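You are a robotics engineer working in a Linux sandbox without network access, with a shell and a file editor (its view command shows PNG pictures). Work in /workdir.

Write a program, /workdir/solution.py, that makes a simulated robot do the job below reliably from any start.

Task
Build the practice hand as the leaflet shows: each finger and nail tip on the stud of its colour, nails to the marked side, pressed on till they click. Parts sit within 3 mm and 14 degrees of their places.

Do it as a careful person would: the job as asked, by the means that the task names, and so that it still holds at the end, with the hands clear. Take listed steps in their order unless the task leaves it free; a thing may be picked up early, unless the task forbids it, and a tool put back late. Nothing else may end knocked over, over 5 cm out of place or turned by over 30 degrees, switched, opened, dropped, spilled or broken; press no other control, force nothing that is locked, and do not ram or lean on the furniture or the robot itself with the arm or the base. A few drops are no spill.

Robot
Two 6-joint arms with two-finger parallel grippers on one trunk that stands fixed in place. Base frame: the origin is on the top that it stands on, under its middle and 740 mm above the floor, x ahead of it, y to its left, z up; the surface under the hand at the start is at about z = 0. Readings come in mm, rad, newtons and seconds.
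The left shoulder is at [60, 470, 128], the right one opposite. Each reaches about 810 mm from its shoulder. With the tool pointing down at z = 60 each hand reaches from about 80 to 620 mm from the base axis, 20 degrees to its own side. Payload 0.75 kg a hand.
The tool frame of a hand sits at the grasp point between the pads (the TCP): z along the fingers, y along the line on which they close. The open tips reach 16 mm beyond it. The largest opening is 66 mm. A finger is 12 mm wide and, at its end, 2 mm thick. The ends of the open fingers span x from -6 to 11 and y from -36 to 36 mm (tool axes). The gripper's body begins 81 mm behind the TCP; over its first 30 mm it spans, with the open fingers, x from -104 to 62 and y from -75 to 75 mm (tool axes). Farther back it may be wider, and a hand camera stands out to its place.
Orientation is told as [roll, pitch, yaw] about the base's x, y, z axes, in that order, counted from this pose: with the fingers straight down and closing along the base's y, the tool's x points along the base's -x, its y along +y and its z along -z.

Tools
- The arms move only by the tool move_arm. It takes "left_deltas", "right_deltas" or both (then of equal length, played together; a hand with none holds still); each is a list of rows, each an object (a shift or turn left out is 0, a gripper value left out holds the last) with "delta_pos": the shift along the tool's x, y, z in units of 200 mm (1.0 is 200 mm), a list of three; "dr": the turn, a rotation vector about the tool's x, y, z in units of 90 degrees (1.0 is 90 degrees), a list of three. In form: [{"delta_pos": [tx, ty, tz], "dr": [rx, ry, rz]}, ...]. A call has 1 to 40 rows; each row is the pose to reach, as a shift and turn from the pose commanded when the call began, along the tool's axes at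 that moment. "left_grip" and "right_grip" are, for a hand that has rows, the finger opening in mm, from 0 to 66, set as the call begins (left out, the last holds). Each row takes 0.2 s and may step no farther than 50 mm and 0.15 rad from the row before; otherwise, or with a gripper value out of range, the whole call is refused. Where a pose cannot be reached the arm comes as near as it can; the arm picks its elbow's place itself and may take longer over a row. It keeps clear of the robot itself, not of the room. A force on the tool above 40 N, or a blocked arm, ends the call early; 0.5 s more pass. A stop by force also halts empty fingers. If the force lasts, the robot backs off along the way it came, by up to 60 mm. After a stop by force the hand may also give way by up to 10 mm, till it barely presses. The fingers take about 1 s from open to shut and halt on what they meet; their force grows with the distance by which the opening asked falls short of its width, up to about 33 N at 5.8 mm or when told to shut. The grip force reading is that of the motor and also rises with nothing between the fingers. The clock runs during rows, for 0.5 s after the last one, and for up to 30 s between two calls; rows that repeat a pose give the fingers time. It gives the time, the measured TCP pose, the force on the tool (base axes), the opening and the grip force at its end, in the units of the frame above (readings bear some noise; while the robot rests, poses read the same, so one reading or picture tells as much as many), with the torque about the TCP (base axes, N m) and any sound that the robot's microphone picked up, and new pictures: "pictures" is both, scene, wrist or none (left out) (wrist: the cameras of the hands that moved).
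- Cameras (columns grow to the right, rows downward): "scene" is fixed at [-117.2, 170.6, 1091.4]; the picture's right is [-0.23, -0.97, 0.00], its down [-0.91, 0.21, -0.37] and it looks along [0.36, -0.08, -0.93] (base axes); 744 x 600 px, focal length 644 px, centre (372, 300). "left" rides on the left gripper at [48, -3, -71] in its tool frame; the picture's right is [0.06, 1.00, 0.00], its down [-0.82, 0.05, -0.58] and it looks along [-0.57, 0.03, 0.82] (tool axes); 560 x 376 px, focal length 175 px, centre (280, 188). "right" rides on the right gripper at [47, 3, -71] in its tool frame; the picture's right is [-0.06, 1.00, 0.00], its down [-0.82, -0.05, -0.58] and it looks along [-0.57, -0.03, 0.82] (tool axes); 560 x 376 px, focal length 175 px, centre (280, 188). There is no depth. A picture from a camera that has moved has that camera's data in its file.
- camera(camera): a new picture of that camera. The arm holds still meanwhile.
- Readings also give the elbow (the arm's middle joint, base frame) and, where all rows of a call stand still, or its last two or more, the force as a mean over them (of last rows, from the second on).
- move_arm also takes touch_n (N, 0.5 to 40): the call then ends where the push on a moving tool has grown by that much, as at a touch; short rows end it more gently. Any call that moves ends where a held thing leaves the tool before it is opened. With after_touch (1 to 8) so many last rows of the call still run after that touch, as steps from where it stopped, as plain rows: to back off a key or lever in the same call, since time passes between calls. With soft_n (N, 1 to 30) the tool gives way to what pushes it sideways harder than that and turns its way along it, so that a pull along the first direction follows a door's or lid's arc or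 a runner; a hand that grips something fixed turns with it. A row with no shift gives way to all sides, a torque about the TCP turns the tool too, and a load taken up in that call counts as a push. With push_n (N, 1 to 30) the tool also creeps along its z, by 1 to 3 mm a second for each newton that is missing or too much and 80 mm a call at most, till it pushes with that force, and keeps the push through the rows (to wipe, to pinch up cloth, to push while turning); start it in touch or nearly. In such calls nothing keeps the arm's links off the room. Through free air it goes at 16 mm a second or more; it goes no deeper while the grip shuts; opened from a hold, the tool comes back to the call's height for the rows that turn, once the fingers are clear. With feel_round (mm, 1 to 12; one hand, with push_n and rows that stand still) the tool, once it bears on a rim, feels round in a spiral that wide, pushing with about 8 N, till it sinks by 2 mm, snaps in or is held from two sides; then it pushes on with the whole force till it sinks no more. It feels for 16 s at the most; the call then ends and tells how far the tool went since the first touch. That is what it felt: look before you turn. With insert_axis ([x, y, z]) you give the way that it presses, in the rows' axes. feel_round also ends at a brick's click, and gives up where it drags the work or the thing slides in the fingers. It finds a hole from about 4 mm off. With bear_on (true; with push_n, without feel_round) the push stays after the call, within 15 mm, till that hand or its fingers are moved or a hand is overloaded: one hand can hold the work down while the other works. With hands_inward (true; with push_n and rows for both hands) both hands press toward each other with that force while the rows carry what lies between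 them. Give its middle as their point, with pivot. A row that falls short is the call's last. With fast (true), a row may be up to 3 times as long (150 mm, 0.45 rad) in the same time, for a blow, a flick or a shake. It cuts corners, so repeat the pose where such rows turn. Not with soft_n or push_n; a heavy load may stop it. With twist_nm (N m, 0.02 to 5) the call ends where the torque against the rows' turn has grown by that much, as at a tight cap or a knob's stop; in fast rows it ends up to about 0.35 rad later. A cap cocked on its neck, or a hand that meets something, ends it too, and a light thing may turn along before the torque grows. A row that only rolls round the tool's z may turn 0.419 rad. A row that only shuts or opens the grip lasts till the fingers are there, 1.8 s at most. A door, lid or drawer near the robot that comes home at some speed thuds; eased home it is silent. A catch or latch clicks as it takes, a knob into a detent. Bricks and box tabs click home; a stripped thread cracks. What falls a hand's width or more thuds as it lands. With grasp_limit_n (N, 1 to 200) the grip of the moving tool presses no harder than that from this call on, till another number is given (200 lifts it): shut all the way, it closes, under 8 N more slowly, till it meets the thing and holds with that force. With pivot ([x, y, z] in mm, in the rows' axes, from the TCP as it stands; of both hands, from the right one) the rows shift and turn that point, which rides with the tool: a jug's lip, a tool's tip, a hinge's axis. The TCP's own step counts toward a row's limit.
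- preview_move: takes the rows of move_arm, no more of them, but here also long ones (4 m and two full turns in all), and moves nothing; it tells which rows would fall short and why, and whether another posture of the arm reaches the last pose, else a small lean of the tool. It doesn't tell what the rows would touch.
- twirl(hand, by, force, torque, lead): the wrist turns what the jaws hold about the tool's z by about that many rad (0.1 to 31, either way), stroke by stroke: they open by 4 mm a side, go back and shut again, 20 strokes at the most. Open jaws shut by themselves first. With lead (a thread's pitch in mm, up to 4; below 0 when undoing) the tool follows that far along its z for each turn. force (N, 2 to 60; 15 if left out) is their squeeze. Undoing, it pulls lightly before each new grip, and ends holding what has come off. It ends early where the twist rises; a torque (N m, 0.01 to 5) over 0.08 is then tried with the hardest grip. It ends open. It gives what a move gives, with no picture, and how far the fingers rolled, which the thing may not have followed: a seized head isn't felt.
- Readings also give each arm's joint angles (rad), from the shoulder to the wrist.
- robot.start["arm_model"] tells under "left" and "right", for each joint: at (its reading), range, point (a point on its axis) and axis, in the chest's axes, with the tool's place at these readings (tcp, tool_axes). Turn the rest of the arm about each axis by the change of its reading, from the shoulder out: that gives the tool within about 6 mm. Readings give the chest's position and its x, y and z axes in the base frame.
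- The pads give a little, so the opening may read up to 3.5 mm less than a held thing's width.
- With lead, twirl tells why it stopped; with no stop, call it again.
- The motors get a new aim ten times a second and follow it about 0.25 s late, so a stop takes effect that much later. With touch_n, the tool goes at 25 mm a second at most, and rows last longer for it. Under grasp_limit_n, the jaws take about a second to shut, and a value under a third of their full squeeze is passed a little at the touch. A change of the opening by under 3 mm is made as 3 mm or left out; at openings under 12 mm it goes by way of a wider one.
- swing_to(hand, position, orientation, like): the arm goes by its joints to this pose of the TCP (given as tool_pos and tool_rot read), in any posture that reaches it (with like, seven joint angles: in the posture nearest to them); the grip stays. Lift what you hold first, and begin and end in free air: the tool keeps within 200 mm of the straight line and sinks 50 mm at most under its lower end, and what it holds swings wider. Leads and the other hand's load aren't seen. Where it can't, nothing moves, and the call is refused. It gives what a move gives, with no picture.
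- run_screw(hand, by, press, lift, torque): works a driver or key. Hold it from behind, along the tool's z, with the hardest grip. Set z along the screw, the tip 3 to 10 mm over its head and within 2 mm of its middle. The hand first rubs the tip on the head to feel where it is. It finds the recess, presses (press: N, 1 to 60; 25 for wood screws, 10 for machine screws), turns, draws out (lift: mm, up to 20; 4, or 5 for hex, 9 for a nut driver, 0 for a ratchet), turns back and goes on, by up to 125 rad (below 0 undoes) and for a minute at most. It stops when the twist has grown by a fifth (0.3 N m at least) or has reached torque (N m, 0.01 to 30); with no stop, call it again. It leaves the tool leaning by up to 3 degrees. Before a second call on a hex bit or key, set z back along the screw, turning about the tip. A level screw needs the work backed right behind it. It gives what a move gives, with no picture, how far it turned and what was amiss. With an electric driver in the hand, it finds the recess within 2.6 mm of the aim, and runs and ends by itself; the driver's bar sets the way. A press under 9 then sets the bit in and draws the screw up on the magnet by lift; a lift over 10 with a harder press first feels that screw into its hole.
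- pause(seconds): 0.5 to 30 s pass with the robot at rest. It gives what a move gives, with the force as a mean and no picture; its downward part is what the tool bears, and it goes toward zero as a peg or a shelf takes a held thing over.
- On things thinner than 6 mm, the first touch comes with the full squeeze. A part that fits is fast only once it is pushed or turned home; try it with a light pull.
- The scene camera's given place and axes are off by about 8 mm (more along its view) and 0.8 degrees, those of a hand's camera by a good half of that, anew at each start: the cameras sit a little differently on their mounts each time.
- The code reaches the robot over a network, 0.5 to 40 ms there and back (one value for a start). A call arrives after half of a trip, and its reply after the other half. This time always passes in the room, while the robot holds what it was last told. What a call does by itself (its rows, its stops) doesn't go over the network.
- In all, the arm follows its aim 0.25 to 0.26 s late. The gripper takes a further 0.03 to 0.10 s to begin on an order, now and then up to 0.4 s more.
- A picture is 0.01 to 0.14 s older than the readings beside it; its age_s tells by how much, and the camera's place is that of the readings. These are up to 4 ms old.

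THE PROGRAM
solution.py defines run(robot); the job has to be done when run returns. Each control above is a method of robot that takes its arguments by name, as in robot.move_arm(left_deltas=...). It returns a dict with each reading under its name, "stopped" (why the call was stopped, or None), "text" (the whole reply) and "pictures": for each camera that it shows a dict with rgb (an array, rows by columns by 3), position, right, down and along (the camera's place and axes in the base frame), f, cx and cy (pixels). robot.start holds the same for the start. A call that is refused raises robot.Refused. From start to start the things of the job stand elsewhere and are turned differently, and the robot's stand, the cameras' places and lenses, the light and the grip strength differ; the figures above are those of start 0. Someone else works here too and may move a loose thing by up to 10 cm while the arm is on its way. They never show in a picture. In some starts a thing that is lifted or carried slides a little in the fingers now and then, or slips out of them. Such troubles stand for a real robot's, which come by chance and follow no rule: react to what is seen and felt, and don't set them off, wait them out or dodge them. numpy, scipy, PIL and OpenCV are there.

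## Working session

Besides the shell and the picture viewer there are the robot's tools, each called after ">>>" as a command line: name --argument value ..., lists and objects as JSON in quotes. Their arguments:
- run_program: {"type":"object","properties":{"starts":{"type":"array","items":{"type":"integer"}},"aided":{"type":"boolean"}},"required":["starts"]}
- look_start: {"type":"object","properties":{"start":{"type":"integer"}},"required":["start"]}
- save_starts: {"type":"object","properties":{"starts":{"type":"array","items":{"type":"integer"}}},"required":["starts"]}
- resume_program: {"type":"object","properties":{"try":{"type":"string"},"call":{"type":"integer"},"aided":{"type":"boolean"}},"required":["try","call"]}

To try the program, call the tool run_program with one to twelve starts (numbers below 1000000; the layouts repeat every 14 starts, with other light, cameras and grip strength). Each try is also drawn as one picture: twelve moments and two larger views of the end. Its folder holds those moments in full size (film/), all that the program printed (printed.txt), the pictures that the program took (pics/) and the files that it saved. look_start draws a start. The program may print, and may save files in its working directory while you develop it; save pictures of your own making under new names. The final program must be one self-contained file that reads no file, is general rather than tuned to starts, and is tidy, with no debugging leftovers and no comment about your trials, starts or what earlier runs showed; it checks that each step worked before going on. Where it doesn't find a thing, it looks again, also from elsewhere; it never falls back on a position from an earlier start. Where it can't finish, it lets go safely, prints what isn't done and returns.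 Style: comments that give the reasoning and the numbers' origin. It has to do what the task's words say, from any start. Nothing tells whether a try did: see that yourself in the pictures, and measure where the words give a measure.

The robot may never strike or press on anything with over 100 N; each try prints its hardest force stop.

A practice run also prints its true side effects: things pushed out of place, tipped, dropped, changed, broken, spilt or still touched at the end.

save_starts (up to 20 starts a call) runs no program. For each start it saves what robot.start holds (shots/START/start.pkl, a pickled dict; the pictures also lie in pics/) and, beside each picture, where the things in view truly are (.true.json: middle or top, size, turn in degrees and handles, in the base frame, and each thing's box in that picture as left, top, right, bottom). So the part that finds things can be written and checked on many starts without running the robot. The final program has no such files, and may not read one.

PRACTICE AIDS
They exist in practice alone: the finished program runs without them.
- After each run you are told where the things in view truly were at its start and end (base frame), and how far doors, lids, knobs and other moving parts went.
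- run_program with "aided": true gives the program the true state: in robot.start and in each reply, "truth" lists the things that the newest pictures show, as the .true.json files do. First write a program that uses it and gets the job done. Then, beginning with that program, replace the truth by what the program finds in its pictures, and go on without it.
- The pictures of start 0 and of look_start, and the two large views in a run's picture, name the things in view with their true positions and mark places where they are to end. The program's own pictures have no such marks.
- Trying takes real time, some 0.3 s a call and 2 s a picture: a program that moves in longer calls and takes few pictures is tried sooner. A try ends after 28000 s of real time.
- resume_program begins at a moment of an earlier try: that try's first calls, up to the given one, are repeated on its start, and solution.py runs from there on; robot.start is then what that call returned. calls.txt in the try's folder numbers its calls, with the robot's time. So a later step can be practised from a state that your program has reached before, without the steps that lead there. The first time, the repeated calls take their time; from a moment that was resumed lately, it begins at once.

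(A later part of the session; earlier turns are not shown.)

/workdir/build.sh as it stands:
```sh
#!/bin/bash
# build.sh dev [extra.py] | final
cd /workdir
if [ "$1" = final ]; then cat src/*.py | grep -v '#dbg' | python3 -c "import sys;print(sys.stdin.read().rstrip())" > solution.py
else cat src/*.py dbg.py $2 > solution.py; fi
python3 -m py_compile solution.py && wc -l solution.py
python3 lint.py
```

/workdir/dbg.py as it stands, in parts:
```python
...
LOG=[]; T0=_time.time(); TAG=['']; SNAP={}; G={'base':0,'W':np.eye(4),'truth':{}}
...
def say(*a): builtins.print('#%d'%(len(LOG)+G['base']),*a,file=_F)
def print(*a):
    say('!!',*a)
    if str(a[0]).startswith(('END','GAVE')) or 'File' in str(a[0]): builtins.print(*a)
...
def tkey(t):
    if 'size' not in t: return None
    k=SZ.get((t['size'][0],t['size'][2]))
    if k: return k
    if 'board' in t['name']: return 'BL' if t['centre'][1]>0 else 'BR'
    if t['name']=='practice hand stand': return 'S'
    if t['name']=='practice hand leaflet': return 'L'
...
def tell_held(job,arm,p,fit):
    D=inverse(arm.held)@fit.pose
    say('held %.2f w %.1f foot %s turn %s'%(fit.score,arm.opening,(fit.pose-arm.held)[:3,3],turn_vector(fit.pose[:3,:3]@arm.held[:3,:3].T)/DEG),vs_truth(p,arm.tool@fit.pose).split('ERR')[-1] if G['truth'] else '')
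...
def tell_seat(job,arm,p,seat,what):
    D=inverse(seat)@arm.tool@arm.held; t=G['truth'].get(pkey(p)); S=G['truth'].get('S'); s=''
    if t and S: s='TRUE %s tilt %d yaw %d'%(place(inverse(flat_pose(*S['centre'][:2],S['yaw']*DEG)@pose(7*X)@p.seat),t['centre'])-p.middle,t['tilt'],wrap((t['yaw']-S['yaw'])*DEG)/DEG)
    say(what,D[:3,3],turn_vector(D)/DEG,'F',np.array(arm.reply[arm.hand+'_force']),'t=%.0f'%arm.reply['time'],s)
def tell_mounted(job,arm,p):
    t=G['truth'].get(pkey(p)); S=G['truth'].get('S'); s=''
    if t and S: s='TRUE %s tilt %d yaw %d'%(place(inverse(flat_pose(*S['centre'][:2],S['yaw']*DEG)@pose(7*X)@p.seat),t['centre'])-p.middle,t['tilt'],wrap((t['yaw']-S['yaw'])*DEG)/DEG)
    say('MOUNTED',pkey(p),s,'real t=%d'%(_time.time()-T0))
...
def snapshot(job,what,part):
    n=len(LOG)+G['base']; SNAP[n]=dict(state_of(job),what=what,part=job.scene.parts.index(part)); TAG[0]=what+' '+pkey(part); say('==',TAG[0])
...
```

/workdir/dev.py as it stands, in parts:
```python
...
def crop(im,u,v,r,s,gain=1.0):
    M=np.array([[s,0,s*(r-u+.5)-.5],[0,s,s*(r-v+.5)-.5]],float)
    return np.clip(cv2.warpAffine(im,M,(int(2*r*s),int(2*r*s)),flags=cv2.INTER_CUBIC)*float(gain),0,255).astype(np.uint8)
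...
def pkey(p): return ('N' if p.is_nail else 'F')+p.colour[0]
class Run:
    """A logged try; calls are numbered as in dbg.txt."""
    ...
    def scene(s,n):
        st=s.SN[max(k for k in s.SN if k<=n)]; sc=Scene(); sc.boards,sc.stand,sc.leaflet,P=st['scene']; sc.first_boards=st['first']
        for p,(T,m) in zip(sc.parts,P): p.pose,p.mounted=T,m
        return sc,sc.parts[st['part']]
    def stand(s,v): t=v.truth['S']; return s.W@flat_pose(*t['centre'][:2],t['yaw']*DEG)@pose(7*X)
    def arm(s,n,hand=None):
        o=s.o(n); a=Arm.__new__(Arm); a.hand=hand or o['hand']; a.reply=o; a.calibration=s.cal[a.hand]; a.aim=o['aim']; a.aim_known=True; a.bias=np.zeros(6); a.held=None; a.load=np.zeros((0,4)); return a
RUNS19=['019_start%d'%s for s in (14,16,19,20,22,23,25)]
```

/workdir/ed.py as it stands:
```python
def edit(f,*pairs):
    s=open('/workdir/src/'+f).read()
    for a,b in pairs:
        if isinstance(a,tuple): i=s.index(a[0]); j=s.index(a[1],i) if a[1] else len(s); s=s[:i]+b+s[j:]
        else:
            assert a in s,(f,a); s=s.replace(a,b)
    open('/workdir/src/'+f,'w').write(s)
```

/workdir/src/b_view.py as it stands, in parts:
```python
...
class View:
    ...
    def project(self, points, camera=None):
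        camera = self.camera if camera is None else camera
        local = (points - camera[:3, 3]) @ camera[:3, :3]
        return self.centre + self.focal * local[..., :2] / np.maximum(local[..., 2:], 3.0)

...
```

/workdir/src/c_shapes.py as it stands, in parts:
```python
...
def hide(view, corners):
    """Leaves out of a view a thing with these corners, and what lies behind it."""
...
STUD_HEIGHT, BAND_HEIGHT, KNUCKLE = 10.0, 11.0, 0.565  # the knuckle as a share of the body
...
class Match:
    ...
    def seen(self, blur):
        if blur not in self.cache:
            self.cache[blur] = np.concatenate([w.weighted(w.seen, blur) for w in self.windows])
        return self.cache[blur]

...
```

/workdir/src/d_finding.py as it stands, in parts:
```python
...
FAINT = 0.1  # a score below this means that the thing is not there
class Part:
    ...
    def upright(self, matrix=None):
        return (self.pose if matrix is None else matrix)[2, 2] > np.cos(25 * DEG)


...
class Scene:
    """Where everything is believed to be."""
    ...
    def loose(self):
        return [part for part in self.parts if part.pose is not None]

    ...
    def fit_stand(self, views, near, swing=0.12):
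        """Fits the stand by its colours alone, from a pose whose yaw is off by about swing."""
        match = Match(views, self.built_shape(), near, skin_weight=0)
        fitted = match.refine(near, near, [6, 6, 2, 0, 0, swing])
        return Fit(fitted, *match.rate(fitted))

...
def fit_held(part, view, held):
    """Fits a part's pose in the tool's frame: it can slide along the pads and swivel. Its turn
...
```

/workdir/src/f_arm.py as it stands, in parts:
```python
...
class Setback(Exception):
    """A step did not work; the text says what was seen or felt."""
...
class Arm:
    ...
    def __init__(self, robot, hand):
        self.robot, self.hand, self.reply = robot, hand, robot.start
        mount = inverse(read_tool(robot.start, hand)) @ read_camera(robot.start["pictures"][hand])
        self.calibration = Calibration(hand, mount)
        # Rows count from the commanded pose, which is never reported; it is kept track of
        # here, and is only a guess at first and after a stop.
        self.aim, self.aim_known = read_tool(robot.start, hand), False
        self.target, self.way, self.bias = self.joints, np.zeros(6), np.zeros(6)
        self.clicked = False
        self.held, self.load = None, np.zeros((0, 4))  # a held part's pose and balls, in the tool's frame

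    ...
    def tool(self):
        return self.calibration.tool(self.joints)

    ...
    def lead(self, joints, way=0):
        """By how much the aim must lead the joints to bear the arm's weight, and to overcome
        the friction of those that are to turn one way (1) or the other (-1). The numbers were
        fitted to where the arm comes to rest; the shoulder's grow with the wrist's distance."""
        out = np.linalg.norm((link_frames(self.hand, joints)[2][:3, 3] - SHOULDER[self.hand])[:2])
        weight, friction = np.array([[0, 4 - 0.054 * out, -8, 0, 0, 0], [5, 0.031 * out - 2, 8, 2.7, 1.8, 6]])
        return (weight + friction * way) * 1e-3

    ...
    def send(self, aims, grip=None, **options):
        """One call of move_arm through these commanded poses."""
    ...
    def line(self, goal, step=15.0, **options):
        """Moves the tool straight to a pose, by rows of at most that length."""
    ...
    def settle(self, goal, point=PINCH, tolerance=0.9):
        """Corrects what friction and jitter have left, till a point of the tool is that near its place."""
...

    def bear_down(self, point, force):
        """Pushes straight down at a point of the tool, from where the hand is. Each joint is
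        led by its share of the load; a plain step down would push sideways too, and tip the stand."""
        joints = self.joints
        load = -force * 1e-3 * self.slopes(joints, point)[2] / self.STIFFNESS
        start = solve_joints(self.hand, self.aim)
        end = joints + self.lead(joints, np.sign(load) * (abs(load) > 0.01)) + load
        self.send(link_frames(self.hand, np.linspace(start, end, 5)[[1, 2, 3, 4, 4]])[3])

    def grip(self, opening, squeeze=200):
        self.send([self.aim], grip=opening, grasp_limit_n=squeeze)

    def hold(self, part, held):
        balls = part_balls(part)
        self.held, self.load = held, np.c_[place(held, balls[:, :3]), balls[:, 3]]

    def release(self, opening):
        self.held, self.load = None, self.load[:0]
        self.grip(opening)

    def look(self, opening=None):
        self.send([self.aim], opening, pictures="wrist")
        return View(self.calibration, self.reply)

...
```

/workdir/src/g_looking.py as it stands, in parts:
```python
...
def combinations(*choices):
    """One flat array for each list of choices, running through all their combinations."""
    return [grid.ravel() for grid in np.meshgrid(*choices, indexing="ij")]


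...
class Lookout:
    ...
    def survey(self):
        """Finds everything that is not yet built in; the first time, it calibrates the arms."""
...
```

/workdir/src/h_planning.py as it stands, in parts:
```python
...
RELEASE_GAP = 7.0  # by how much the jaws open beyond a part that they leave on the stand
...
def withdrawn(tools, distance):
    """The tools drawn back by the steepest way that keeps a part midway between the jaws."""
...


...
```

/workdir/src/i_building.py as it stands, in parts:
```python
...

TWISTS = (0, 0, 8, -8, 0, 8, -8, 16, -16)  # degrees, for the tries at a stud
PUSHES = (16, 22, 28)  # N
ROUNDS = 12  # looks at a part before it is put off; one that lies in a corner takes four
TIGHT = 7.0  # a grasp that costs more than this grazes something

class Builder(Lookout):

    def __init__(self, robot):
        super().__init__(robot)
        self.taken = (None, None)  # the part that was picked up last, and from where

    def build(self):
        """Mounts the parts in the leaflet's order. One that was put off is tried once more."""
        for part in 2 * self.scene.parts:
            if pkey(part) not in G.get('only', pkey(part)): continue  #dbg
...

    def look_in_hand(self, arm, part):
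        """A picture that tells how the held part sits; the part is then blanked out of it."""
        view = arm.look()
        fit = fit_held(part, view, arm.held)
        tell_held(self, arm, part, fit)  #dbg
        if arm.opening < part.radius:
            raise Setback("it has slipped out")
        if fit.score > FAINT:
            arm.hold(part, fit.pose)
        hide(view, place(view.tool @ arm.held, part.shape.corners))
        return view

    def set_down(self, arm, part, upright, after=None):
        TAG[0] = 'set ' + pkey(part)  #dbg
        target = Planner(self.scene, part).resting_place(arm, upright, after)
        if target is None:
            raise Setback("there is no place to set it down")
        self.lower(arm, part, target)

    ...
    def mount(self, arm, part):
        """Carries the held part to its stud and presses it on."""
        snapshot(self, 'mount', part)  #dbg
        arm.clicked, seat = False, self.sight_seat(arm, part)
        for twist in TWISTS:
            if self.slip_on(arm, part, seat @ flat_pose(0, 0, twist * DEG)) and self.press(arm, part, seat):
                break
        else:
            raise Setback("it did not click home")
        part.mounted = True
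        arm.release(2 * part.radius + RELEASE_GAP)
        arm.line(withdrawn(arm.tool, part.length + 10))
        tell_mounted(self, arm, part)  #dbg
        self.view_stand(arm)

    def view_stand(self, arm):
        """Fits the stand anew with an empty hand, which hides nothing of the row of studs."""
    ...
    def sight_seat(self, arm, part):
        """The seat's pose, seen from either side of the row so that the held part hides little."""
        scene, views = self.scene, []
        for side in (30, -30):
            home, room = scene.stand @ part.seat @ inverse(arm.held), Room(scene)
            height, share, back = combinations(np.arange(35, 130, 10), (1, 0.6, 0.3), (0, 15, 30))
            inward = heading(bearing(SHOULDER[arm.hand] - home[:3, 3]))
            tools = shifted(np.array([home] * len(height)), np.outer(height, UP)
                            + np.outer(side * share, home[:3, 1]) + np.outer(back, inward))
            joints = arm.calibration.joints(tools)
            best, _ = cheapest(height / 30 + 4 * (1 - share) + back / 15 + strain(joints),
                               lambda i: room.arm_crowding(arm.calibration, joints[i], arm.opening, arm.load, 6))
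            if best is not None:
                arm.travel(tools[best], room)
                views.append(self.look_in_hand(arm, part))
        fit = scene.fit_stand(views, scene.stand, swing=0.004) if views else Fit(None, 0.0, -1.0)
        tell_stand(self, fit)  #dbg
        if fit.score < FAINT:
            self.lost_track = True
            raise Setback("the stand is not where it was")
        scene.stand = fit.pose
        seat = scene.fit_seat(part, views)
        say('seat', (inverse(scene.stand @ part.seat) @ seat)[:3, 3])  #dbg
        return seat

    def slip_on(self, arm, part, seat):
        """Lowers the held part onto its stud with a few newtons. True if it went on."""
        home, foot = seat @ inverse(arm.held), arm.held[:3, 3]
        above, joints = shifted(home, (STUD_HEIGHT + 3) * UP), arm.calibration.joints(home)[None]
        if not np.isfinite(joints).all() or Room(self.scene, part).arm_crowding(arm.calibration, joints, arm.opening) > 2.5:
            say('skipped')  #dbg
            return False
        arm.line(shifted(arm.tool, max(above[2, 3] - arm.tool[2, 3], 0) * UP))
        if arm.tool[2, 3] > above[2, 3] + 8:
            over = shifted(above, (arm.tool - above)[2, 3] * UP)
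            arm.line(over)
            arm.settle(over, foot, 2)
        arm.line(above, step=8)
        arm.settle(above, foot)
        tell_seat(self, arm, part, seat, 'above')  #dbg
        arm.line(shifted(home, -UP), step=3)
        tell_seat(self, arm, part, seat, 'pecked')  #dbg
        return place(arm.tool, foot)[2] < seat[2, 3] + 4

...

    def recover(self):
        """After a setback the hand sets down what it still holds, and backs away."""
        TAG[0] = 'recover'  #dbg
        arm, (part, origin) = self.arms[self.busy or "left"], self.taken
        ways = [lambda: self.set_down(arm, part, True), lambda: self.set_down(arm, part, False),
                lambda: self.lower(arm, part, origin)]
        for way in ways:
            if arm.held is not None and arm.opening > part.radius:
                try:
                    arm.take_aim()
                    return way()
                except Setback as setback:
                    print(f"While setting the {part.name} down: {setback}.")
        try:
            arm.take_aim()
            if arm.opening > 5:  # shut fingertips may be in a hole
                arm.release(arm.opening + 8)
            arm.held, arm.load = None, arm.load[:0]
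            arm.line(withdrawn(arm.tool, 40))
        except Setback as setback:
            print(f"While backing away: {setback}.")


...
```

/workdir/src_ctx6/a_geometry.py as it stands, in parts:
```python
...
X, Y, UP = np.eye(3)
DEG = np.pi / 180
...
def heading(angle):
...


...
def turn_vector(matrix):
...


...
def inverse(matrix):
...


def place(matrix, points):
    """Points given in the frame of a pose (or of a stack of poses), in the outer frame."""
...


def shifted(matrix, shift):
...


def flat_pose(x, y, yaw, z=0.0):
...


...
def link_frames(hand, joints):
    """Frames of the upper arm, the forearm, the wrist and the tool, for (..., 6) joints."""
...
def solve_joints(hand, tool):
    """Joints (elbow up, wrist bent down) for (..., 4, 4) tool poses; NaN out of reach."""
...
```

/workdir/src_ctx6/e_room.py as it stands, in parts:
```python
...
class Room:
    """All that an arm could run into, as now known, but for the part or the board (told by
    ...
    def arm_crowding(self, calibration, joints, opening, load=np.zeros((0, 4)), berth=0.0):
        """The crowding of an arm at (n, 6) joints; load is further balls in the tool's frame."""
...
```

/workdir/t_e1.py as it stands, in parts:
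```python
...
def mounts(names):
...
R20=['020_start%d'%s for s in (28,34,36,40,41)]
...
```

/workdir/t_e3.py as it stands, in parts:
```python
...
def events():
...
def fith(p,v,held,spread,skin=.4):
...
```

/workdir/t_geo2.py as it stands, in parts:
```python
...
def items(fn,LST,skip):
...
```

View /workdir/v/a.png

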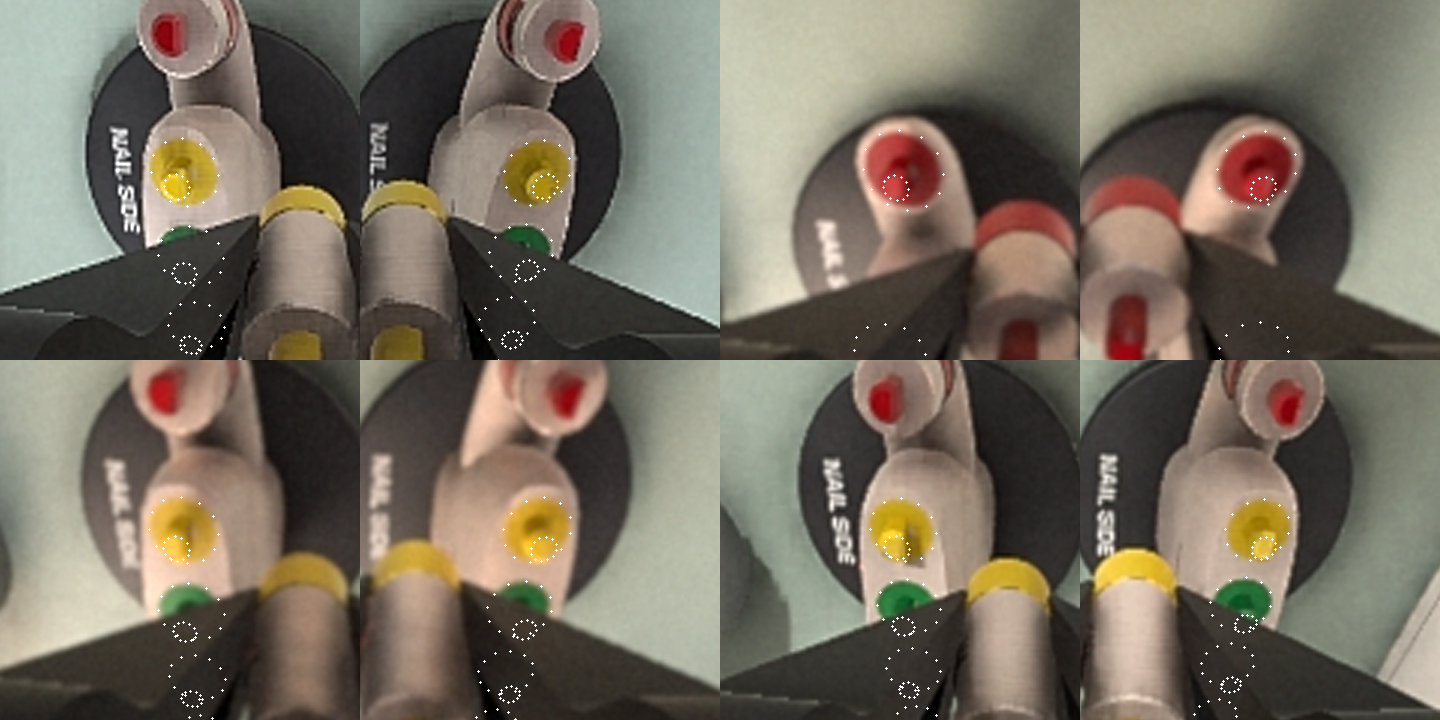

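```bash
cd /workdir; export OMP_NUM_THREADS=1 OPENBLAS_NUM_THREADS=1; cat > t_e6.py <<'EOF'
from t_e3 import *
ims=[]
for r,n,sc,p,held,V,calls in events():
    if not r.name.startswith('020'): continue
    out=[]
    for v in V:
        h=fith(p,v,held,[1.5,3,0,0,0,0]); g=fith(p,v,held,[1.5,3,0,.1,.0,0]); out.append('%s | %s tilt %.1f'%((h-held)[:2,3].round(1),(g-held)[:2,3].round(1),turn_vector(g[:3,:3]@held[:3,:3].T)[0]/DEG))
    seat=sc.stand@p.seat; s=np.sign(calls[0][0][:3,1]@seat[:3,1])
    print(r.name[-2:],n,pkey(p),r.o(V[0].n)['hand'],'tool y along seat y',s,'held y %.2f'%held[1,3],'  '.join(out))
    if (r.name[-2:],n) in (('34',620),('36',152),('34',232),('28',165)):
        v=V[0]; T=v.tool@held; c=v.project(place(T,p.middle*0.6)); R=40; S=4
        im=crop(v.rgb,c[0],c[1],R,S,1.2)
        def P(x): return tuple(((v.project(x)-c+R)*S).astype(int))
        for z in (0,11,p.length-10):
            for a in np.arange(0,360,20)*DEG: cv2.circle(im,P(place(T,heading(a)*p.radius+z*UP)),1,(255,255,255),-1)
        for x in (8.6,-1.6):
            for y in (1,-1): cv2.circle(im,P(place(v.tool,[x,y*(v.opening/2+1),16.2])),2,(0,255,255),-1)
        ims.append(im)
cv2.imwrite('v/a.png',np.hstack(ims)[...,::-1])
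EOF
python3 t_e6.py
```

```text
28 165 Fy left tool y along seat y 1.0 held y -0.00 [0.1 0.3] | [0.1 0.4] tilt -0.2  [-0.   0.4] | [-0.   1.3] tilt -1.1
28 270 Fg left tool y along seat y -1.0 held y 0.00 [ 0.6 -1.2] | [0.6 0.1] tilt -1.5  [ 0.8 -0.9] | [0.8 2.1] tilt -3.3
28 365 Ng right tool y along seat y 1.0 held y -0.00 [0.7 0.7] | [0.7 0.9] tilt -0.7  [0.6 1. ] | [0.5 1.7] tilt -1.8
28 514 Ng right tool y along seat y 1.0 held y -0.00 [-0.3  0.2] | [-0.5  1. ] tilt -1.9  [-0.4  0.2] | [-0.6  0.8] tilt -1.5
28 650 Ng right tool y along seat y 1.0 held y -0.00 [0.1 0.6] | [-0.  1.] tilt -1.1  [0.1 0.7] | [-0.   1.6] tilt -2.1
28 794 Ng right tool y along seat y 1.0 held y 0.00 [0.5 1. ] | [0.4 1.3] tilt -0.7  [0.6 1.1] | [0.4 2. ] tilt -2.1
34 79 Fr left tool y along seat y 1.0 held y -0.00 [-0.7  0.3] | [-0.7 -0.1] tilt 0.7  [-0.9  0.5] | [-1.   1.2] tilt -1.4
34 232 Fr left tool y along seat y 1.0 held y -0.00 [-0.4  0.2] | [-0.4 -0.2] tilt 0.8  [-0.7  0.4] | [-0.8  1. ] tilt -1.1
34 353 Fr left tool y along seat y 1.0 held y -0.00 [-1.5  0.2] | [-1.4  0.3] tilt -0.1  [-1.8  0.4] | [-1.8  1.3] tilt -1.7
34 530 Fr left tool y along seat y -1.0 held y -0.00 [-0.7  0.1] | [-0.7  0.5] tilt -0.7  [-0.5  0.1] | [-0.6  0.7] tilt -1.2
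34 620 Fy left tool y along seat y 1.0 held y -0.00 [-1.3  0.5] | [-1.3  0. ] tilt 0.6  [-1.3  0.6] | [-1.3  1.4] tilt -1.0
34 708 Nr right tool y along seat y -1.0 held y -0.00 [1.3 0.1] | [1.6 2.7] tilt -5.9  [1.4 0.2] | [1.5 3.3] tilt -6.9
34 865 Nr right tool y along seat y -1.0 held y -0.00 [1.  0.5] | [1.  1.3] tilt -1.7  [1.3 0.5] | [1.3 2.1] tilt -3.7
36 65 Fr left tool y along seat y 1.0 held y -0.00 [-0.3  0.1] | [-0.3  0.1] tilt -0.0  [-0.4  0.3] | [-0.4  0.8] tilt -1.0
36 152 Fy left tool y along seat y 1.0 held y 0.00 [-0.5  0.2] | [-0.6  0.7] tilt -0.6  [-0.8  0.2] | [-0.8  0.9] tilt -0.9
36 258 Nr right tool y along seat y -1.0 held y -0.00 [ 0.1 -0.5] | [0.2 2.4] tilt -6.5  [ 0.3 -0.5] | [0.5 2.7] tilt -7.5
40 71 Fr left tool y along seat y 1.0 held y -0.00 [-0.6  0.2] | [-0.7 -0.8] tilt 1.9  [-0.6  0.4] | [-0.6  0.4] tilt -0.1
40 159 Fg left tool y along seat y -1.0 held y -0.00 [ 0.2 -0. ] | [0.2 1.3] tilt -1.5  [ 0.2 -0. ] | [0.1 2.2] tilt -2.6
40 255 Fp left tool y along seat y -1.0 held y -0.00 [-1.3 -0.2] | [-1.3  0.4] tilt -1.1  [-1.2  0.2] | [-1.7  3.7] tilt -5.7
40 350 Fp left tool y along seat y 1.0 held y -0.00 [-1.   0.1] | [-1.1 -0.2] tilt 0.6  [-0.8  0.4] | [-0.8  0.5] tilt -0.2
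40 433 Nr right tool y along seat y -1.0 held y -0.00 [1.  0.7] | [0.8 4.6] tilt -9.2  [0.8 0.3] | [0.8 4.8] tilt -11.3
```

View /workdir/v/a.png

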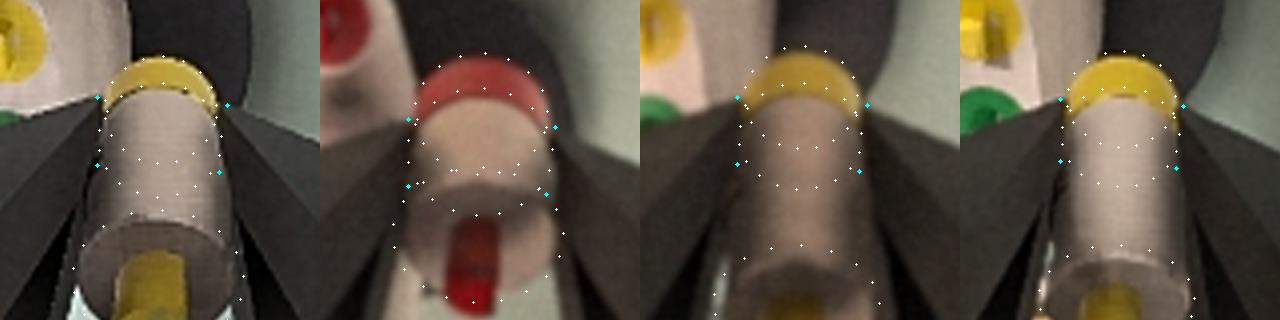

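```bash
cd /workdir; export OMP_NUM_THREADS=1 OPENBLAS_NUM_THREADS=1; cat > t_e7.py <<'EOF'
from t_e1 import *
# how the arm's position error changes along vertical moves with a part in hand (true - believed, per mm of height)
for name in R20+RUNS19:
    r=Run(name); P={pkey(p):p for p in Scene().parts}; out=collections.defaultdict(list)
    for rr,n,sc,p,held,ps,fresh in mounts([name]):
        if not fresh: continue
        h=r.o(ps[0])['hand']; E=[]
        for k in range(ps[0]-1,ps[1]+16):
            if k>len(r.L): break
            o=r.o(k); T={tkey(t):t for t in o['truth']}
            if not o['tag'].startswith('mount') or 'push_n' in o['options'] or pkey(p) not in T: break
            c=np.array(T[pkey(p)]['centre']); z=c[2]-p.middle[2]-p.seat[2,3]
            if z<10.6: break
            b=place(r.arm(k).tool@held,p.middle); E.append(np.r_[z,c-b])
        E=np.array(E); hi=E[E[:,0]>25]; lo=E[E[:,0]<20]
        if len(hi) and len(lo): out[h].append(np.r_[hi.mean(0)-lo.mean(0),lo.mean(0)[1:]])
    for h,L in out.items(): L=np.array(L); print(name[-2:],h,len(L),'hi-lo: dz %.0f'%L[:,0].mean(),L[:,1:4].mean(0),'err at seat',L[:,4:].mean(0).round(1))
EOF
python3 t_e7.py
```

```text
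28 left 2 hi-lo: dz 19 [-0.16 -0.15  0.05] err at seat [ 6.2 -4.8 -1. ]
28 right 4 hi-lo: dz 20 [-0.2  -0.22 -0.22] err at seat [ 6.8 -3.9  0.4]
34 left 5 hi-lo: dz 22 [-0.03  0.06 -0.19] err at seat [-1.5 -1.3 -0. ]
34 right 2 hi-lo: dz 24 [-0.16 -0.2   0.02] err at seat [-2.5  0.9  0.5]
36 left 2 hi-lo: dz 20 [-0.08 -0.23  0.05] err at seat [ 1.4 -0.2 -1.6]
36 right 1 hi-lo: dz 20 [ 0.08  0.14 -0.18] err at seat [ 0.1  2.4 -0.4]
40 left 4 hi-lo: dz 20 [ 0.43  0.   -0.  ] err at seat [-4.4 -1.1 -0.1]
40 right 1 hi-lo: dz 19 [0.2  0.38 0.52] err at seat [-7.   4.3  0.3]
14 left 4 hi-lo: dz 23 [ 0.08 -0.18  0.19] err at seat [ 4.9 -6.6 -1.4]
14 right 3 hi-lo: dz 24 [-0.07  0.06  0.01] err at seat [ 6.4 -5.   0.6]
16 left 4 hi-lo: dz 21 [ 0.01 -0.16  0.09] err at seat [-3.4  0.  -0. ]
16 right 2 hi-lo: dz 23 [0.22 0.19 0.23] err at seat [-4.6  1.7 -1.6]
19 left 5 hi-lo: dz 22 [-0.02  0.01  0.1 ] err at seat [ 0.3 -2.9  0.5]
19 right 3 hi-lo: dz 22 [ 0.04 -0.07 -0.05] err at seat [-0.8  0.9 -0.7]
20 left 2 hi-lo: dz 22 [ 0.29 -0.04  0.01] err at seat [-2.4 -2.   0.1]
22 left 3 hi-lo: dz 23 [ 0.16 -0.17 -0.14] err at seat [ 0.9 -0.5 -1.7]
23 left 5 hi-lo: dz 28 [-0.02 -0.   -0.08] err at seat [ 0.3 -0.1 -0. ]
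23 right 5 hi-lo: dz 22 [-0.17  0.33 -0.04] err at seat [-1.9  0.5 -1.1]
25 left 4 hi-lo: dz 23 [ 0.08  0.11 -0.01] err at seat [-4.8 -1.   0.1]
25 right 3 hi-lo: dz 22 [0.29 0.23 0.05] err at seat [-4.7  0.1 -0.2]
```

```bash
cd /workdir; export OMP_NUM_THREADS=1 OPENBLAS_NUM_THREADS=1; cp -r src src_ctx7
python3 - <<'EOF'
from ed import edit
edit('f_arm.py',
 (('    def bear_down(self','    def grip(self'),'''    def bear_down(self, point, force, stir=0.0, twist=0.0):
        """Pushes straight down at a point of the tool, from where the hand is. Each joint is
        led by its share of the load; a plain step down would push sideways too, and tip the
        stand. Meanwhile the wrist can stir that point round by so many mm, and twist about it."""
        joints = self.joints
        slopes = self.slopes(joints, point)
        way = -np.sign(force * slopes[2]) * (abs(slopes[2]) > 100)
        end = joints + self.lead(joints, way) - force * 1e-3 * slopes[2] / self.STIFFNESS
        rising = np.minimum(np.arange(1, 8 if stir else 6) / 4, 1)
        path = end + np.outer(1 - rising, solve_joints(self.hand, self.aim) - end)
        angles = np.arange(len(path)) * np.pi / 3
        radii = stir * (angles < angles[-1])
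        path[:, 3:] += np.linalg.lstsq(slopes[[0, 1, 5], 3:],
                                       [radii * np.cos(angles), radii * np.sin(angles), twist * rising], rcond=1e-4)[0].T
        self.send(link_frames(self.hand, path)[3])

'''),
 ('''        self.clicked = False
''','''        self.clicked, self.misaim = False, np.zeros(3)  # how far off the studs were from where they were seen
'''))
edit('d_finding.py',
 ('[6, 6, 2, 0, 0, swing]','[6, 6, 0, 0, 0, swing]'))
EOF
cat ed.py; grep -n "def bear_down" -A18 src/f_arm.py; grep -n "def strain" -B3 -A22 src/e_room.py
```

```text
def edit(f,*pairs):
    s=open('/workdir/src/'+f).read()
    for a,b in pairs:
        if isinstance(a,tuple): i=s.index(a[0]); j=s.index(a[1],i) if a[1] else len(s); s=s[:i]+b+s[j:]
        else:
            assert a in s,(f,a); s=s.replace(a,b)
    open('/workdir/src/'+f,'w').write(s)
136:    def bear_down(self, point, force, stir=0.0, twist=0.0):
137-        """Pushes straight down at a point of the tool, from where the hand is. Each joint is
138-        led by its share of the load; a plain step down would push sideways too, and tip the
139-        stand. Meanwhile the wrist can stir that point round by so many mm, and twist about it."""
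140-        joints = self.joints
141-        slopes = self.slopes(joints, point)
142-        way = -np.sign(force * slopes[2]) * (abs(slopes[2]) > 100)
143-        end = joints + self.lead(joints, way) - force * 1e-3 * slopes[2] / self.STIFFNESS
144-        rising = np.minimum(np.arange(1, 8 if stir else 6) / 4, 1)
145-        path = end + np.outer(1 - rising, solve_joints(self.hand, self.aim) - end)
146-        angles = np.arange(len(path)) * np.pi / 3
147-        radii = stir * (angles < angles[-1])
148-        path[:, 3:] += np.linalg.lstsq(slopes[[0, 1, 5], 3:],
149-                                       [radii * np.cos(angles), radii * np.sin(angles), twist * rising], rcond=1e-4)[0].T
150-        self.send(link_frames(self.hand, path)[3])
151-
152-    def grip(self, opening, squeeze=200):
153-        self.send([self.aim], grip=opening, grasp_limit_n=squeeze)
154-
153-WORKING_HIGH = np.array([2.9, 1.15, 1.45, 2.3, 2.12, 2.95])
154-
155-
156:def strain(joints):
157-    """A cost for nearing the working ranges' ends; infinite beyond them."""
158-    room = np.minimum(joints - WORKING_LOW, WORKING_HIGH - joints)
159-    cost = (np.maximum(1 - room / 0.3, 0) ** 2).sum(-1)
160-    return np.where((room > 0).all(-1), cost, np.inf)
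161-
162-
163-def cheapest(costs, crowding):
164-    """The index with the least sum of cost and weighted crowding (or None), and that sum.
165-
166-    Crowding is slow to reckon, so it is asked for in batches, from the lowest cost up.
167-    """
168-    order = np.argsort(costs)[:np.isfinite(costs).sum()]
169-    best, least = None, np.inf
170-    for start in range(0, len(order), 40):
171-        batch = order[start:start + 40]
172-        if costs[batch[0]] >= least:
173-            break
174-        crowded = crowding(batch)
175-        totals = np.where(crowded < 1, costs[batch] + 8 * crowded, np.inf)
176-        if totals.min() < least:
177-            best, least = batch[totals.argmin()], totals.min()
178-    return best, least
```

```bash
cd /workdir; export OMP_NUM_THREADS=1 OPENBLAS_NUM_THREADS=1; python3 - <<'EOF'
from ed import edit
edit('i_building.py',
 ('''TWISTS = (0, 0, 8, -8, 0, 8, -8, 16, -16)  # degrees, for the tries at a stud
PUSHES = (16, 22, 28)  # N
''','''# A socket takes its stud from about 1 mm off, which is also how well the stud is seen.
# So it is felt for, at the likeliest of these offsets from where it was seen.
OFFSETS = np.stack(combinations(np.arange(-4.8, 5, 0.4), np.arange(-4.8, 5, 0.4), [0.0]), 1)
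TOUCHES = 12
LIGHT_PUSH, PUSHES = 4.5, (16, 22, 28)  # N; a part on a stud's edge swivels in the jaws from about 8
'''),
 ('''class Builder(Lookout):
''','''def bell(offsets, width):
    return np.exp(-0.5 * (offsets ** 2).sum(-1) / width ** 2)


class Builder(Lookout):
'''),
 (('    def look_in_hand(self','    def set_down(self'),'''    def look_in_hand(self, arm, part, doubt=0.0):
        """A picture that tells how the held part sits; the part is then blanked out of it.
        A slip by less than doubt (mm, or twice as many degrees) is put down to the picture."""
        view = arm.look()
        fit = fit_held(part, view, arm.held)
        tell_held(self, arm, part, fit)  #dbg
        if arm.opening < part.radius:
            raise Setback("it has slipped out")
        slip = inverse(arm.held) @ fit.pose
        if fit.score > FAINT and max(np.linalg.norm(slip[:3, 3]), np.linalg.norm(turn_vector(slip)) / (2 * DEG)) > doubt:
            say('slip taken over')  #dbg
            arm.hold(part, fit.pose)
        hide(view, place(view.tool @ arm.held, part.shape.corners))
        return view

'''),
 (('''        arm.clicked, seat = False, self.sight_seat(arm, part)''','''        part.mounted = True'''),'''        arm.clicked, seat = False, self.sight_seat(arm, part)
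        self.feel_for_stud(arm, part, seat)
        self.press(arm, part, seat)
'''),
 ('views.append(self.look_in_hand(arm, part))','views.append(self.look_in_hand(arm, part, doubt=2.5))'),
 (('    def slip_on(self','    def recover(self'),'''    def feel_for_stud(self, arm, part, seat):
        """Touches down with the held part till it goes on. Each miss lowers the odds round it."""
        joints = arm.calibration.joints(seat @ inverse(arm.held))[None]
        if not np.isfinite(joints).all() or Room(self.scene, part).arm_crowding(arm.calibration, joints, arm.opening) > 2.5:
            raise Setback("the hand has no room at its stud")
        odds, chances = bell(OFFSETS - arm.misaim, 1.4), bell(OFFSETS[:, None] - OFFSETS, 0.9)
        for _ in range(TOUCHES):
            say('aim', OFFSETS[np.argmax(chances @ odds)])  #dbg
            on = self.slip_on(arm, part, shifted(seat, OFFSETS[np.argmax(chances @ odds)]))
            reached = (arm.tool @ arm.held - seat)[:3, 3] * [1, 1, 0]
            if on:
                arm.misaim = (arm.misaim + reached) / 2
                return
            odds *= 1 - 0.8 * bell(OFFSETS - reached, 1.0)
        raise Setback("it does not go onto its stud")

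    def slip_on(self, arm, part, seat):
        """Lowers the held part onto its stud with a few newtons. True if it went on."""
        home, foot = seat @ inverse(arm.held), arm.held[:3, 3]
        above = shifted(home, (STUD_HEIGHT + 3) * UP)

        def height():
            return place(arm.tool, foot)[2] - seat[2, 3]

        arm.line(shifted(arm.tool, max(STUD_HEIGHT + 3 - height(), 0) * UP))
        if height() > STUD_HEIGHT + 11:
            over = shifted(home, height() * UP)
            arm.line(over)
            arm.settle(over, foot, 2)
        arm.line(above, step=8)
        arm.settle(above, foot)
        tell_seat(self, arm, part, seat, 'above')  #dbg
        arm.line(shifted(home, 6 * UP))
        tell_seat(self, arm, part, seat, 'touch')  #dbg
        # The chamfers are too rough to guide it by themselves; stirred and twisted, they do.
        wiggles, sinking = [(1.5, 0), (1.5, 7 * DEG), (1.5, -14 * DEG)], True
        while height() > 4 and (sinking or wiggles):
            before = height()
            say('wiggle', 0 if sinking else 4 - len(wiggles))  #dbg
            arm.bear_down(foot, LIGHT_PUSH, *(() if sinking else wiggles.pop(0)))
            tell_seat(self, arm, part, seat, 'step')  #dbg
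            sinking = height() < min(before - 1.2, STUD_HEIGHT - 2)
        return height() < 5

    def press(self, arm, part, seat):
        """Pushes a part that is on its stud home, till it clicks."""
        foot = arm.held[:3, 3]
        for force in PUSHES:
            # A hand that gets far from the seat is slipping along the part, or off it.
            if not arm.clicked and np.linalg.norm(place(arm.tool, foot) - seat[:3, 3]) < 7:
                arm.bear_down(foot, force)
                tell_seat(self, arm, part, seat, 'pushed %d' % force)  #dbg
        arm.bear_down(foot, 0)
        if not arm.clicked:
            raise Setback("it did not click home")

'''))
EOF
cat > x_peck.py <<'EOF'
def mount(self,arm,part):
    snapshot(self,'mount',part); arm.clicked=False; rng=np.random.default_rng(len(LOG)); seat=self.sight_seat(arm,part); keep=arm.misaim
    self.feel_for_stud(arm,part,seat); keep=arm.misaim; at=shifted(seat,(arm.tool@arm.held-seat)[:3,3]*[1,1,0]); say('FOUND')
    for r,yaw in ((1,0),(1.5,0),(2,0),(0,12*rng.choice([-1,1])),(1.5,0),(2.5,0),(1,7*rng.choice([-1,1]))):
        if arm.clicked: break
        d=r*heading(rng.uniform(0,7)); say('SPOIL',d[:2],yaw)
        say('RESULT',self.slip_on(arm,part,at@flat_pose(d[0],d[1],yaw*DEG)))
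    if not arm.clicked:
        say('REAL'); arm.misaim=0*keep; self.feel_for_stud(arm,part,at); arm.misaim=keep; self.press(arm,part,at)
    part.mounted=True; arm.release(2*part.radius+RELEASE_GAP); arm.line(withdrawn(arm.tool,part.length+10)); tell_mounted(self,arm,part); self.view_stand(arm)
Builder.mount=mount
G['maxtime']=1800; G['maxfail']=4
_build=Builder.build
def build(self):
    self.survey(); G['only']=[pkey(p) for p in self.scene.loose() if p.upright()]; say('ONLY',G['only']); _build(self)
Builder.build=build
EOF
./build.sh dev x_peck.py
```

```text
2238 solution.py
```

>>> run_program --starts '[28,34,37,26,31]' --aided true

```text
start 28: the program ran to its end; ended at 664 s after 466 calls; force stops 0; side effects: none; picture: runs/021_start28/film.png
truly, at the start (base frame, mm): practice hand stand middle [256.0, 11.0, 57.0], turned 96.0 degrees; practice thumb middle [120.0, 213.0, 35.0], turned -90.0 degrees; nail tip middle [332.0, -281.0, 8.0], turned -178.0 degrees; yellow banded finger middle [205.0, 213.0, 42.0], turned -55.0 degrees; nail tip middle [189.0, -315.0, 7.0], turned -89.0 degrees; green banded finger middle [165.0, 293.0, 47.0], turned 127.0 degrees; nail tip middle [169.0, -174.0, 35.0], turned -32.0 degrees; blue banded finger middle [177.0, 349.0, 8.0], turned 95.0 degrees; nail tip middle [0.0, -118.0, 8.0], turned -64.0 degrees; purple banded finger middle [273.0, 136.0, 7.0], turned 68.0 degrees; nail tip middle [32.0, -254.0, 6.0], turned -166.0 degrees; towel middle [420.0, 779.0, 20.0], its own corners [[342.0, 677.0, 22.0], [396.0, 792.0, 2.0], [340.0, 905.0, 8.0], [535.0, 748.0, 3.0]], 36% lying open; practice hand parts board middle [168.0, -213.0, 10.0], turned -92.0 degrees; practice hand parts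 board middle [165.0, 253.0, 10.0], turned -90.0 degrees; tray middle [170.0, 767.0, 11.0], turned -90.0 degrees; practice hand leaflet middle [471.0, -75.0, 133.0], turned -95.0 degrees
truly, at the end (base frame, mm): practice hand stand middle [252.0, 11.0, 57.0], turned 90.0 degrees; practice thumb middle [252.0, -47.0, 90.0], turned 83.0 degrees; nail tip middle [332.0, -281.0, 8.0], turned -178.0 degrees; yellow banded finger middle [252.0, -16.0, 131.0], turned 90.0 degrees; nail tip middle [189.0, -315.0, 7.0], turned -89.0 degrees; green banded finger middle [252.0, 7.0, 136.0], turned 92.0 degrees; nail tip middle [252.0, 7.0, 177.0], turned 97.0 degrees; blue banded finger middle [177.0, 349.0, 8.0], turned 95.0 degrees; nail tip middle [0.0, -118.0, 8.0], turned -64.0 degrees; purple banded finger middle [273.0, 136.0, 7.0], turned 68.0 degrees; nail tip middle [32.0, -254.0, 6.0], turned -166.0 degrees; practice hand parts board middle [164.0, 254.0, 10.0], turned -90.0 degrees; practice hand parts board middle [168.0, -213.0, 10.0], turned -92.0 degrees; practice hand leaflet middle [471.0, -75.0, 133.0], turned -95.0 degrees
END calls 466 real 1185 cpu 53 mounted 4 failures 0

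start 34: the program ran to its end; ended at 1110 s after 723 calls; force stops 0; side effects: none; picture: runs/021_start34/film.png
truly, at the start (base frame, mm): practice hand stand middle [152.0, 24.0, 57.0], turned -90.0 degrees; practice thumb middle [126.0, 206.0, 35.0], turned -87.0 degrees; nail tip middle [203.0, -257.0, 36.0], turned -120.0 degrees; yellow banded finger middle [211.0, 210.0, 42.0], turned -52.0 degrees; nail tip middle [44.0, -310.0, 7.0], turned -88.0 degrees; green banded finger middle [249.0, 349.0, 9.0], turned 86.0 degrees; nail tip middle [304.0, -144.0, 9.0], turned 2.0 degrees; blue banded finger middle [189.0, 359.0, 8.0], turned 90.0 degrees; nail tip middle [60.0, -100.0, 8.0], turned -73.0 degrees; purple banded finger middle [301.0, 256.0, 7.0], turned 6.0 degrees; nail tip middle [245.0, -179.0, 33.0], turned 31.0 degrees; practice hand parts board middle [164.0, -217.0, 10.0], turned -90.0 degrees; practice hand parts board middle [169.0, 248.0, 10.0], turned -87.0 degrees; towel middle [420.0, 779.0, 20.0], its own corners [[342.0, 677.0, 22.0], [396.0, 792.0, 2.0], [340.0, 905.0, 8.0], [535.0, 748.0, 3.0]], 36% lying open
truly, at the end (base frame, mm): practice hand stand middle [194.0, -32.0, 57.0], turned -87.0 degrees; practice thumb middle [191.0, 26.0, 90.0], turned -90.0 degrees; nail tip middle [203.0, -257.0, 36.0], turned -120.0 degrees; yellow banded finger middle [232.0, 196.0, 47.0], turned -121.0 degrees; nail tip middle [44.0, -310.0, 7.0], turned -88.0 degrees; green banded finger middle [249.0, 349.0, 9.0], turned 87.0 degrees; nail tip middle [304.0, -144.0, 9.0], turned 2.0 degrees; blue banded finger middle [189.0, 359.0, 8.0], turned 90.0 degrees; nail tip middle [60.0, -100.0, 8.0], turned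 -73.0 degrees; purple banded finger middle [301.0, 256.0, 7.0], turned 6.0 degrees; nail tip middle [245.0, -179.0, 33.0], turned 31.0 degrees; practice hand parts board middle [169.0, 250.0, 10.0], turned -87.0 degrees; practice hand leaflet middle [476.0, 14.0, 133.0], turned -80.0 degrees; practice hand parts board middle [164.0, -217.0, 10.0], turned -90.0 degrees
GAVE UP
END calls 723 real 1913 cpu 83 mounted 1 failures 4

start 37: the program ran to its end; ended at 753 s after 508 calls; force stops 0; side effects: none; picture: runs/021_start37/film.png
truly, at the start (base frame, mm): practice hand stand middle [141.0, 28.0, 57.0], turned -7.0 degrees; practice thumb middle [94.0, 205.0, 35.0], turned -80.0 degrees; nail tip middle [64.0, -118.0, 8.0], turned -116.0 degrees; yellow banded finger middle [178.0, 219.0, 42.0], turned -45.0 degrees; nail tip middle [172.0, -311.0, 7.0], turned 78.0 degrees; green banded finger middle [204.0, 305.0, 47.0], turned -100.0 degrees; nail tip middle [243.0, -112.0, 9.0], turned 72.0 degrees; blue banded finger middle [46.0, 278.0, 44.0], turned -10.0 degrees; nail tip middle [246.0, -200.0, 7.0], turned 23.0 degrees; purple banded finger middle [108.0, 342.0, 8.0], turned -82.0 degrees; nail tip middle [72.0, -330.0, 7.0], turned 57.0 degrees; practice hand parts board middle [115.0, -217.0, 10.0], turned -90.0 degrees; towel middle [370.0, 779.0, 20.0], its own corners [[292.0, 677.0, 22.0], [346.0, 792.0, 2.0], [290.0, 905.0, 8.0], [485.0, 748.0, 3.0]], 36% lying open; practice hand parts board middle [132.0, 252.0, 10.0], turned -80.0 degrees; practice hand leaflet middle [419.0, 19.0, 133.0], turned -86.0 degrees
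truly, at the end (base frame, mm): practice hand stand middle [138.0, 35.0, 57.0], turned -12.0 degrees; practice thumb middle [82.0, 48.0, 90.0], turned -20.0 degrees; nail tip middle [64.0, -118.0, 8.0], turned -116.0 degrees; yellow banded finger middle [111.0, 41.0, 131.0], turned -17.0 degrees; nail tip middle [172.0, -311.0, 7.0], turned 78.0 degrees; green banded finger middle [134.0, 36.0, 136.0], turned -13.0 degrees; nail tip middle [243.0, -112.0, 9.0], turned 72.0 degrees; blue banded finger middle [156.0, 31.0, 133.0], turned -21.0 degrees; nail tip middle [246.0, -200.0, 7.0], turned 23.0 degrees; purple banded finger middle [108.0, 344.0, 7.0], turned -81.0 degrees; nail tip middle [72.0, -330.0, 7.0], turned 57.0 degrees; practice hand parts board middle [132.0, 252.0, 10.0], turned -80.0 degrees; practice hand parts board middle [115.0, -217.0, 10.0], turned -90.0 degrees; practice hand leaflet middle [419.0, 19.0, 133.0], turned -86.0 degrees
END calls 508 real 1318 cpu 52 mounted 4 failures 0

start 26: the program ran to its end; ended at 1099 s after 788 calls; force stops 0; side effects: none; picture: runs/021_start26/film.png
truly, at the start (base frame, mm): practice hand stand middle [209.0, 11.0, 57.0], turned -178.0 degrees; practice thumb middle [120.0, 213.0, 35.0], turned -90.0 degrees; nail tip middle [206.0, -245.0, 36.0], turned -99.0 degrees; yellow banded finger middle [218.0, 347.0, 8.0], turned -88.0 degrees; nail tip middle [65.0, -214.0, 34.0], turned -69.0 degrees; green banded finger middle [245.0, 293.0, 47.0], turned -110.0 degrees; nail tip middle [224.0, -314.0, 9.0], turned -59.0 degrees; blue banded finger middle [147.0, 150.0, 8.0], turned -92.0 degrees; nail tip middle [214.0, -156.0, 34.0], turned -144.0 degrees; purple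 banded finger middle [205.0, 213.0, 37.0], turned 86.0 degrees; nail tip middle [60.0, -154.0, 6.0], turned 117.0 degrees; practice hand parts board middle [154.0, -223.0, 10.0], turned -69.0 degrees; practice hand parts board middle [165.0, 253.0, 10.0], turned -90.0 degrees; towel middle [420.0, 779.0, 20.0], its own corners [[342.0, 677.0, 22.0], [396.0, 792.0, 2.0], [340.0, 905.0, 8.0], [535.0, 748.0, 3.0]], 36% lying open
truly, at the end (base frame, mm): practice hand stand middle [211.0, 11.0, 57.0], turned 179.0 degrees; practice thumb middle [269.0, 10.0, 90.0], turned -175.0 degrees; nail tip middle [176.0, -147.0, 41.0], turned -119.0 degrees; yellow banded finger middle [218.0, 347.0, 8.0], turned -88.0 degrees; nail tip middle [65.0, -215.0, 34.0], turned -69.0 degrees; green banded finger middle [215.0, 11.0, 136.0], turned 176.0 degrees; nail tip middle [224.0, -314.0, 9.0], turned -59.0 degrees; blue banded finger middle [147.0, 150.0, 8.0], turned -92.0 degrees; nail tip middle [214.0, -156.0, 34.0], turned -144.0 degrees; purple banded finger middle [169.0, 11.0, 126.0], turned -179.0 degrees; nail tip middle [60.0, -154.0, 6.0], turned 117.0 degrees; practice hand parts board middle [154.0, -223.0, 10.0], turned -69.0 degrees; practice hand parts board middle [165.0, 253.0, 10.0], turned -90.0 degrees; practice hand leaflet middle [490.0, 115.0, 133.0], turned -82.0 degrees
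GAVE UP
END calls 788 real 2041 cpu 60 mounted 3 failures 2

start 31: the program ran to its end; ended at 778 s after 543 calls; force stops 0; side effects: none; picture: runs/021_start31/film.png
truly, at the start (base frame, mm): practice hand stand middle [257.0, 44.0, 57.0], turned -116.0 degrees; practice thumb middle [295.0, 300.0, 10.0], turned -169.0 degrees; nail tip middle [273.0, -346.0, 10.0], turned 136.0 degrees; yellow banded finger middle [208.0, 205.0, 42.0], turned -53.0 degrees; green banded finger middle [245.0, 286.0, 47.0], turned -108.0 degrees; nail tip middle [154.0, -127.0, 7.0], turned -77.0 degrees; blue banded finger middle [28.0, 197.0, 8.0], turned -173.0 degrees; nail tip middle [228.0, -177.0, 34.0], turned -156.0 degrees; purple banded finger middle [125.0, 203.0, 37.0], turned -111.0 degrees; nail tip middle [203.0, -127.0, 6.0], turned -98.0 degrees; towel middle [420.0, 779.0, 20.0], its own corners [[343.0, 677.0, 22.0], [397.0, 792.0, 2.0], [340.0, 905.0, 8.0], [535.0, 748.0, 3.0]], 36% lying open; practice hand parts board middle [155.0, -229.0, 10.0], turned -81.0 degrees; practice hand parts board middle [167.0, 244.0, 10.0], turned -88.0 degrees; practice hand leaflet middle [486.0, 78.0, 133.0], turned -81.0 degrees
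truly, at the end (base frame, mm): practice hand stand middle [252.0, 52.0, 57.0], turned -114.0 degrees; practice thumb middle [295.0, 300.0, 10.0], turned -169.0 degrees; nail tip middle [273.0, -346.0, 10.0], turned 136.0 degrees; yellow banded finger middle [264.0, 77.0, 131.0], turned -119.0 degrees; nail tip middle [80.0, -148.0, 7.0], turned -79.0 degrees; green banded finger middle [254.0, 56.0, 136.0], turned -118.0 degrees; nail tip middle [154.0, -127.0, 7.0], turned -77.0 degrees; blue banded finger middle [28.0, 197.0, 8.0], turned -173.0 degrees; nail tip middle [228.0, -177.0, 34.0], turned -156.0 degrees; purple banded finger middle [235.0, 14.0, 126.0], turned -109.0 degrees; nail tip middle [203.0, -127.0, 6.0], turned -98.0 degrees; practice hand parts board middle [166.0, 244.0, 10.0], turned -88.0 degrees; practice hand parts board middle [155.0, -229.0, 10.0], turned -81.0 degrees; practice hand leaflet middle [486.0, 78.0, 133.0], turned -81.0 degrees
END calls 543 real 1421 cpu 54 mounted 3 failures 1
```

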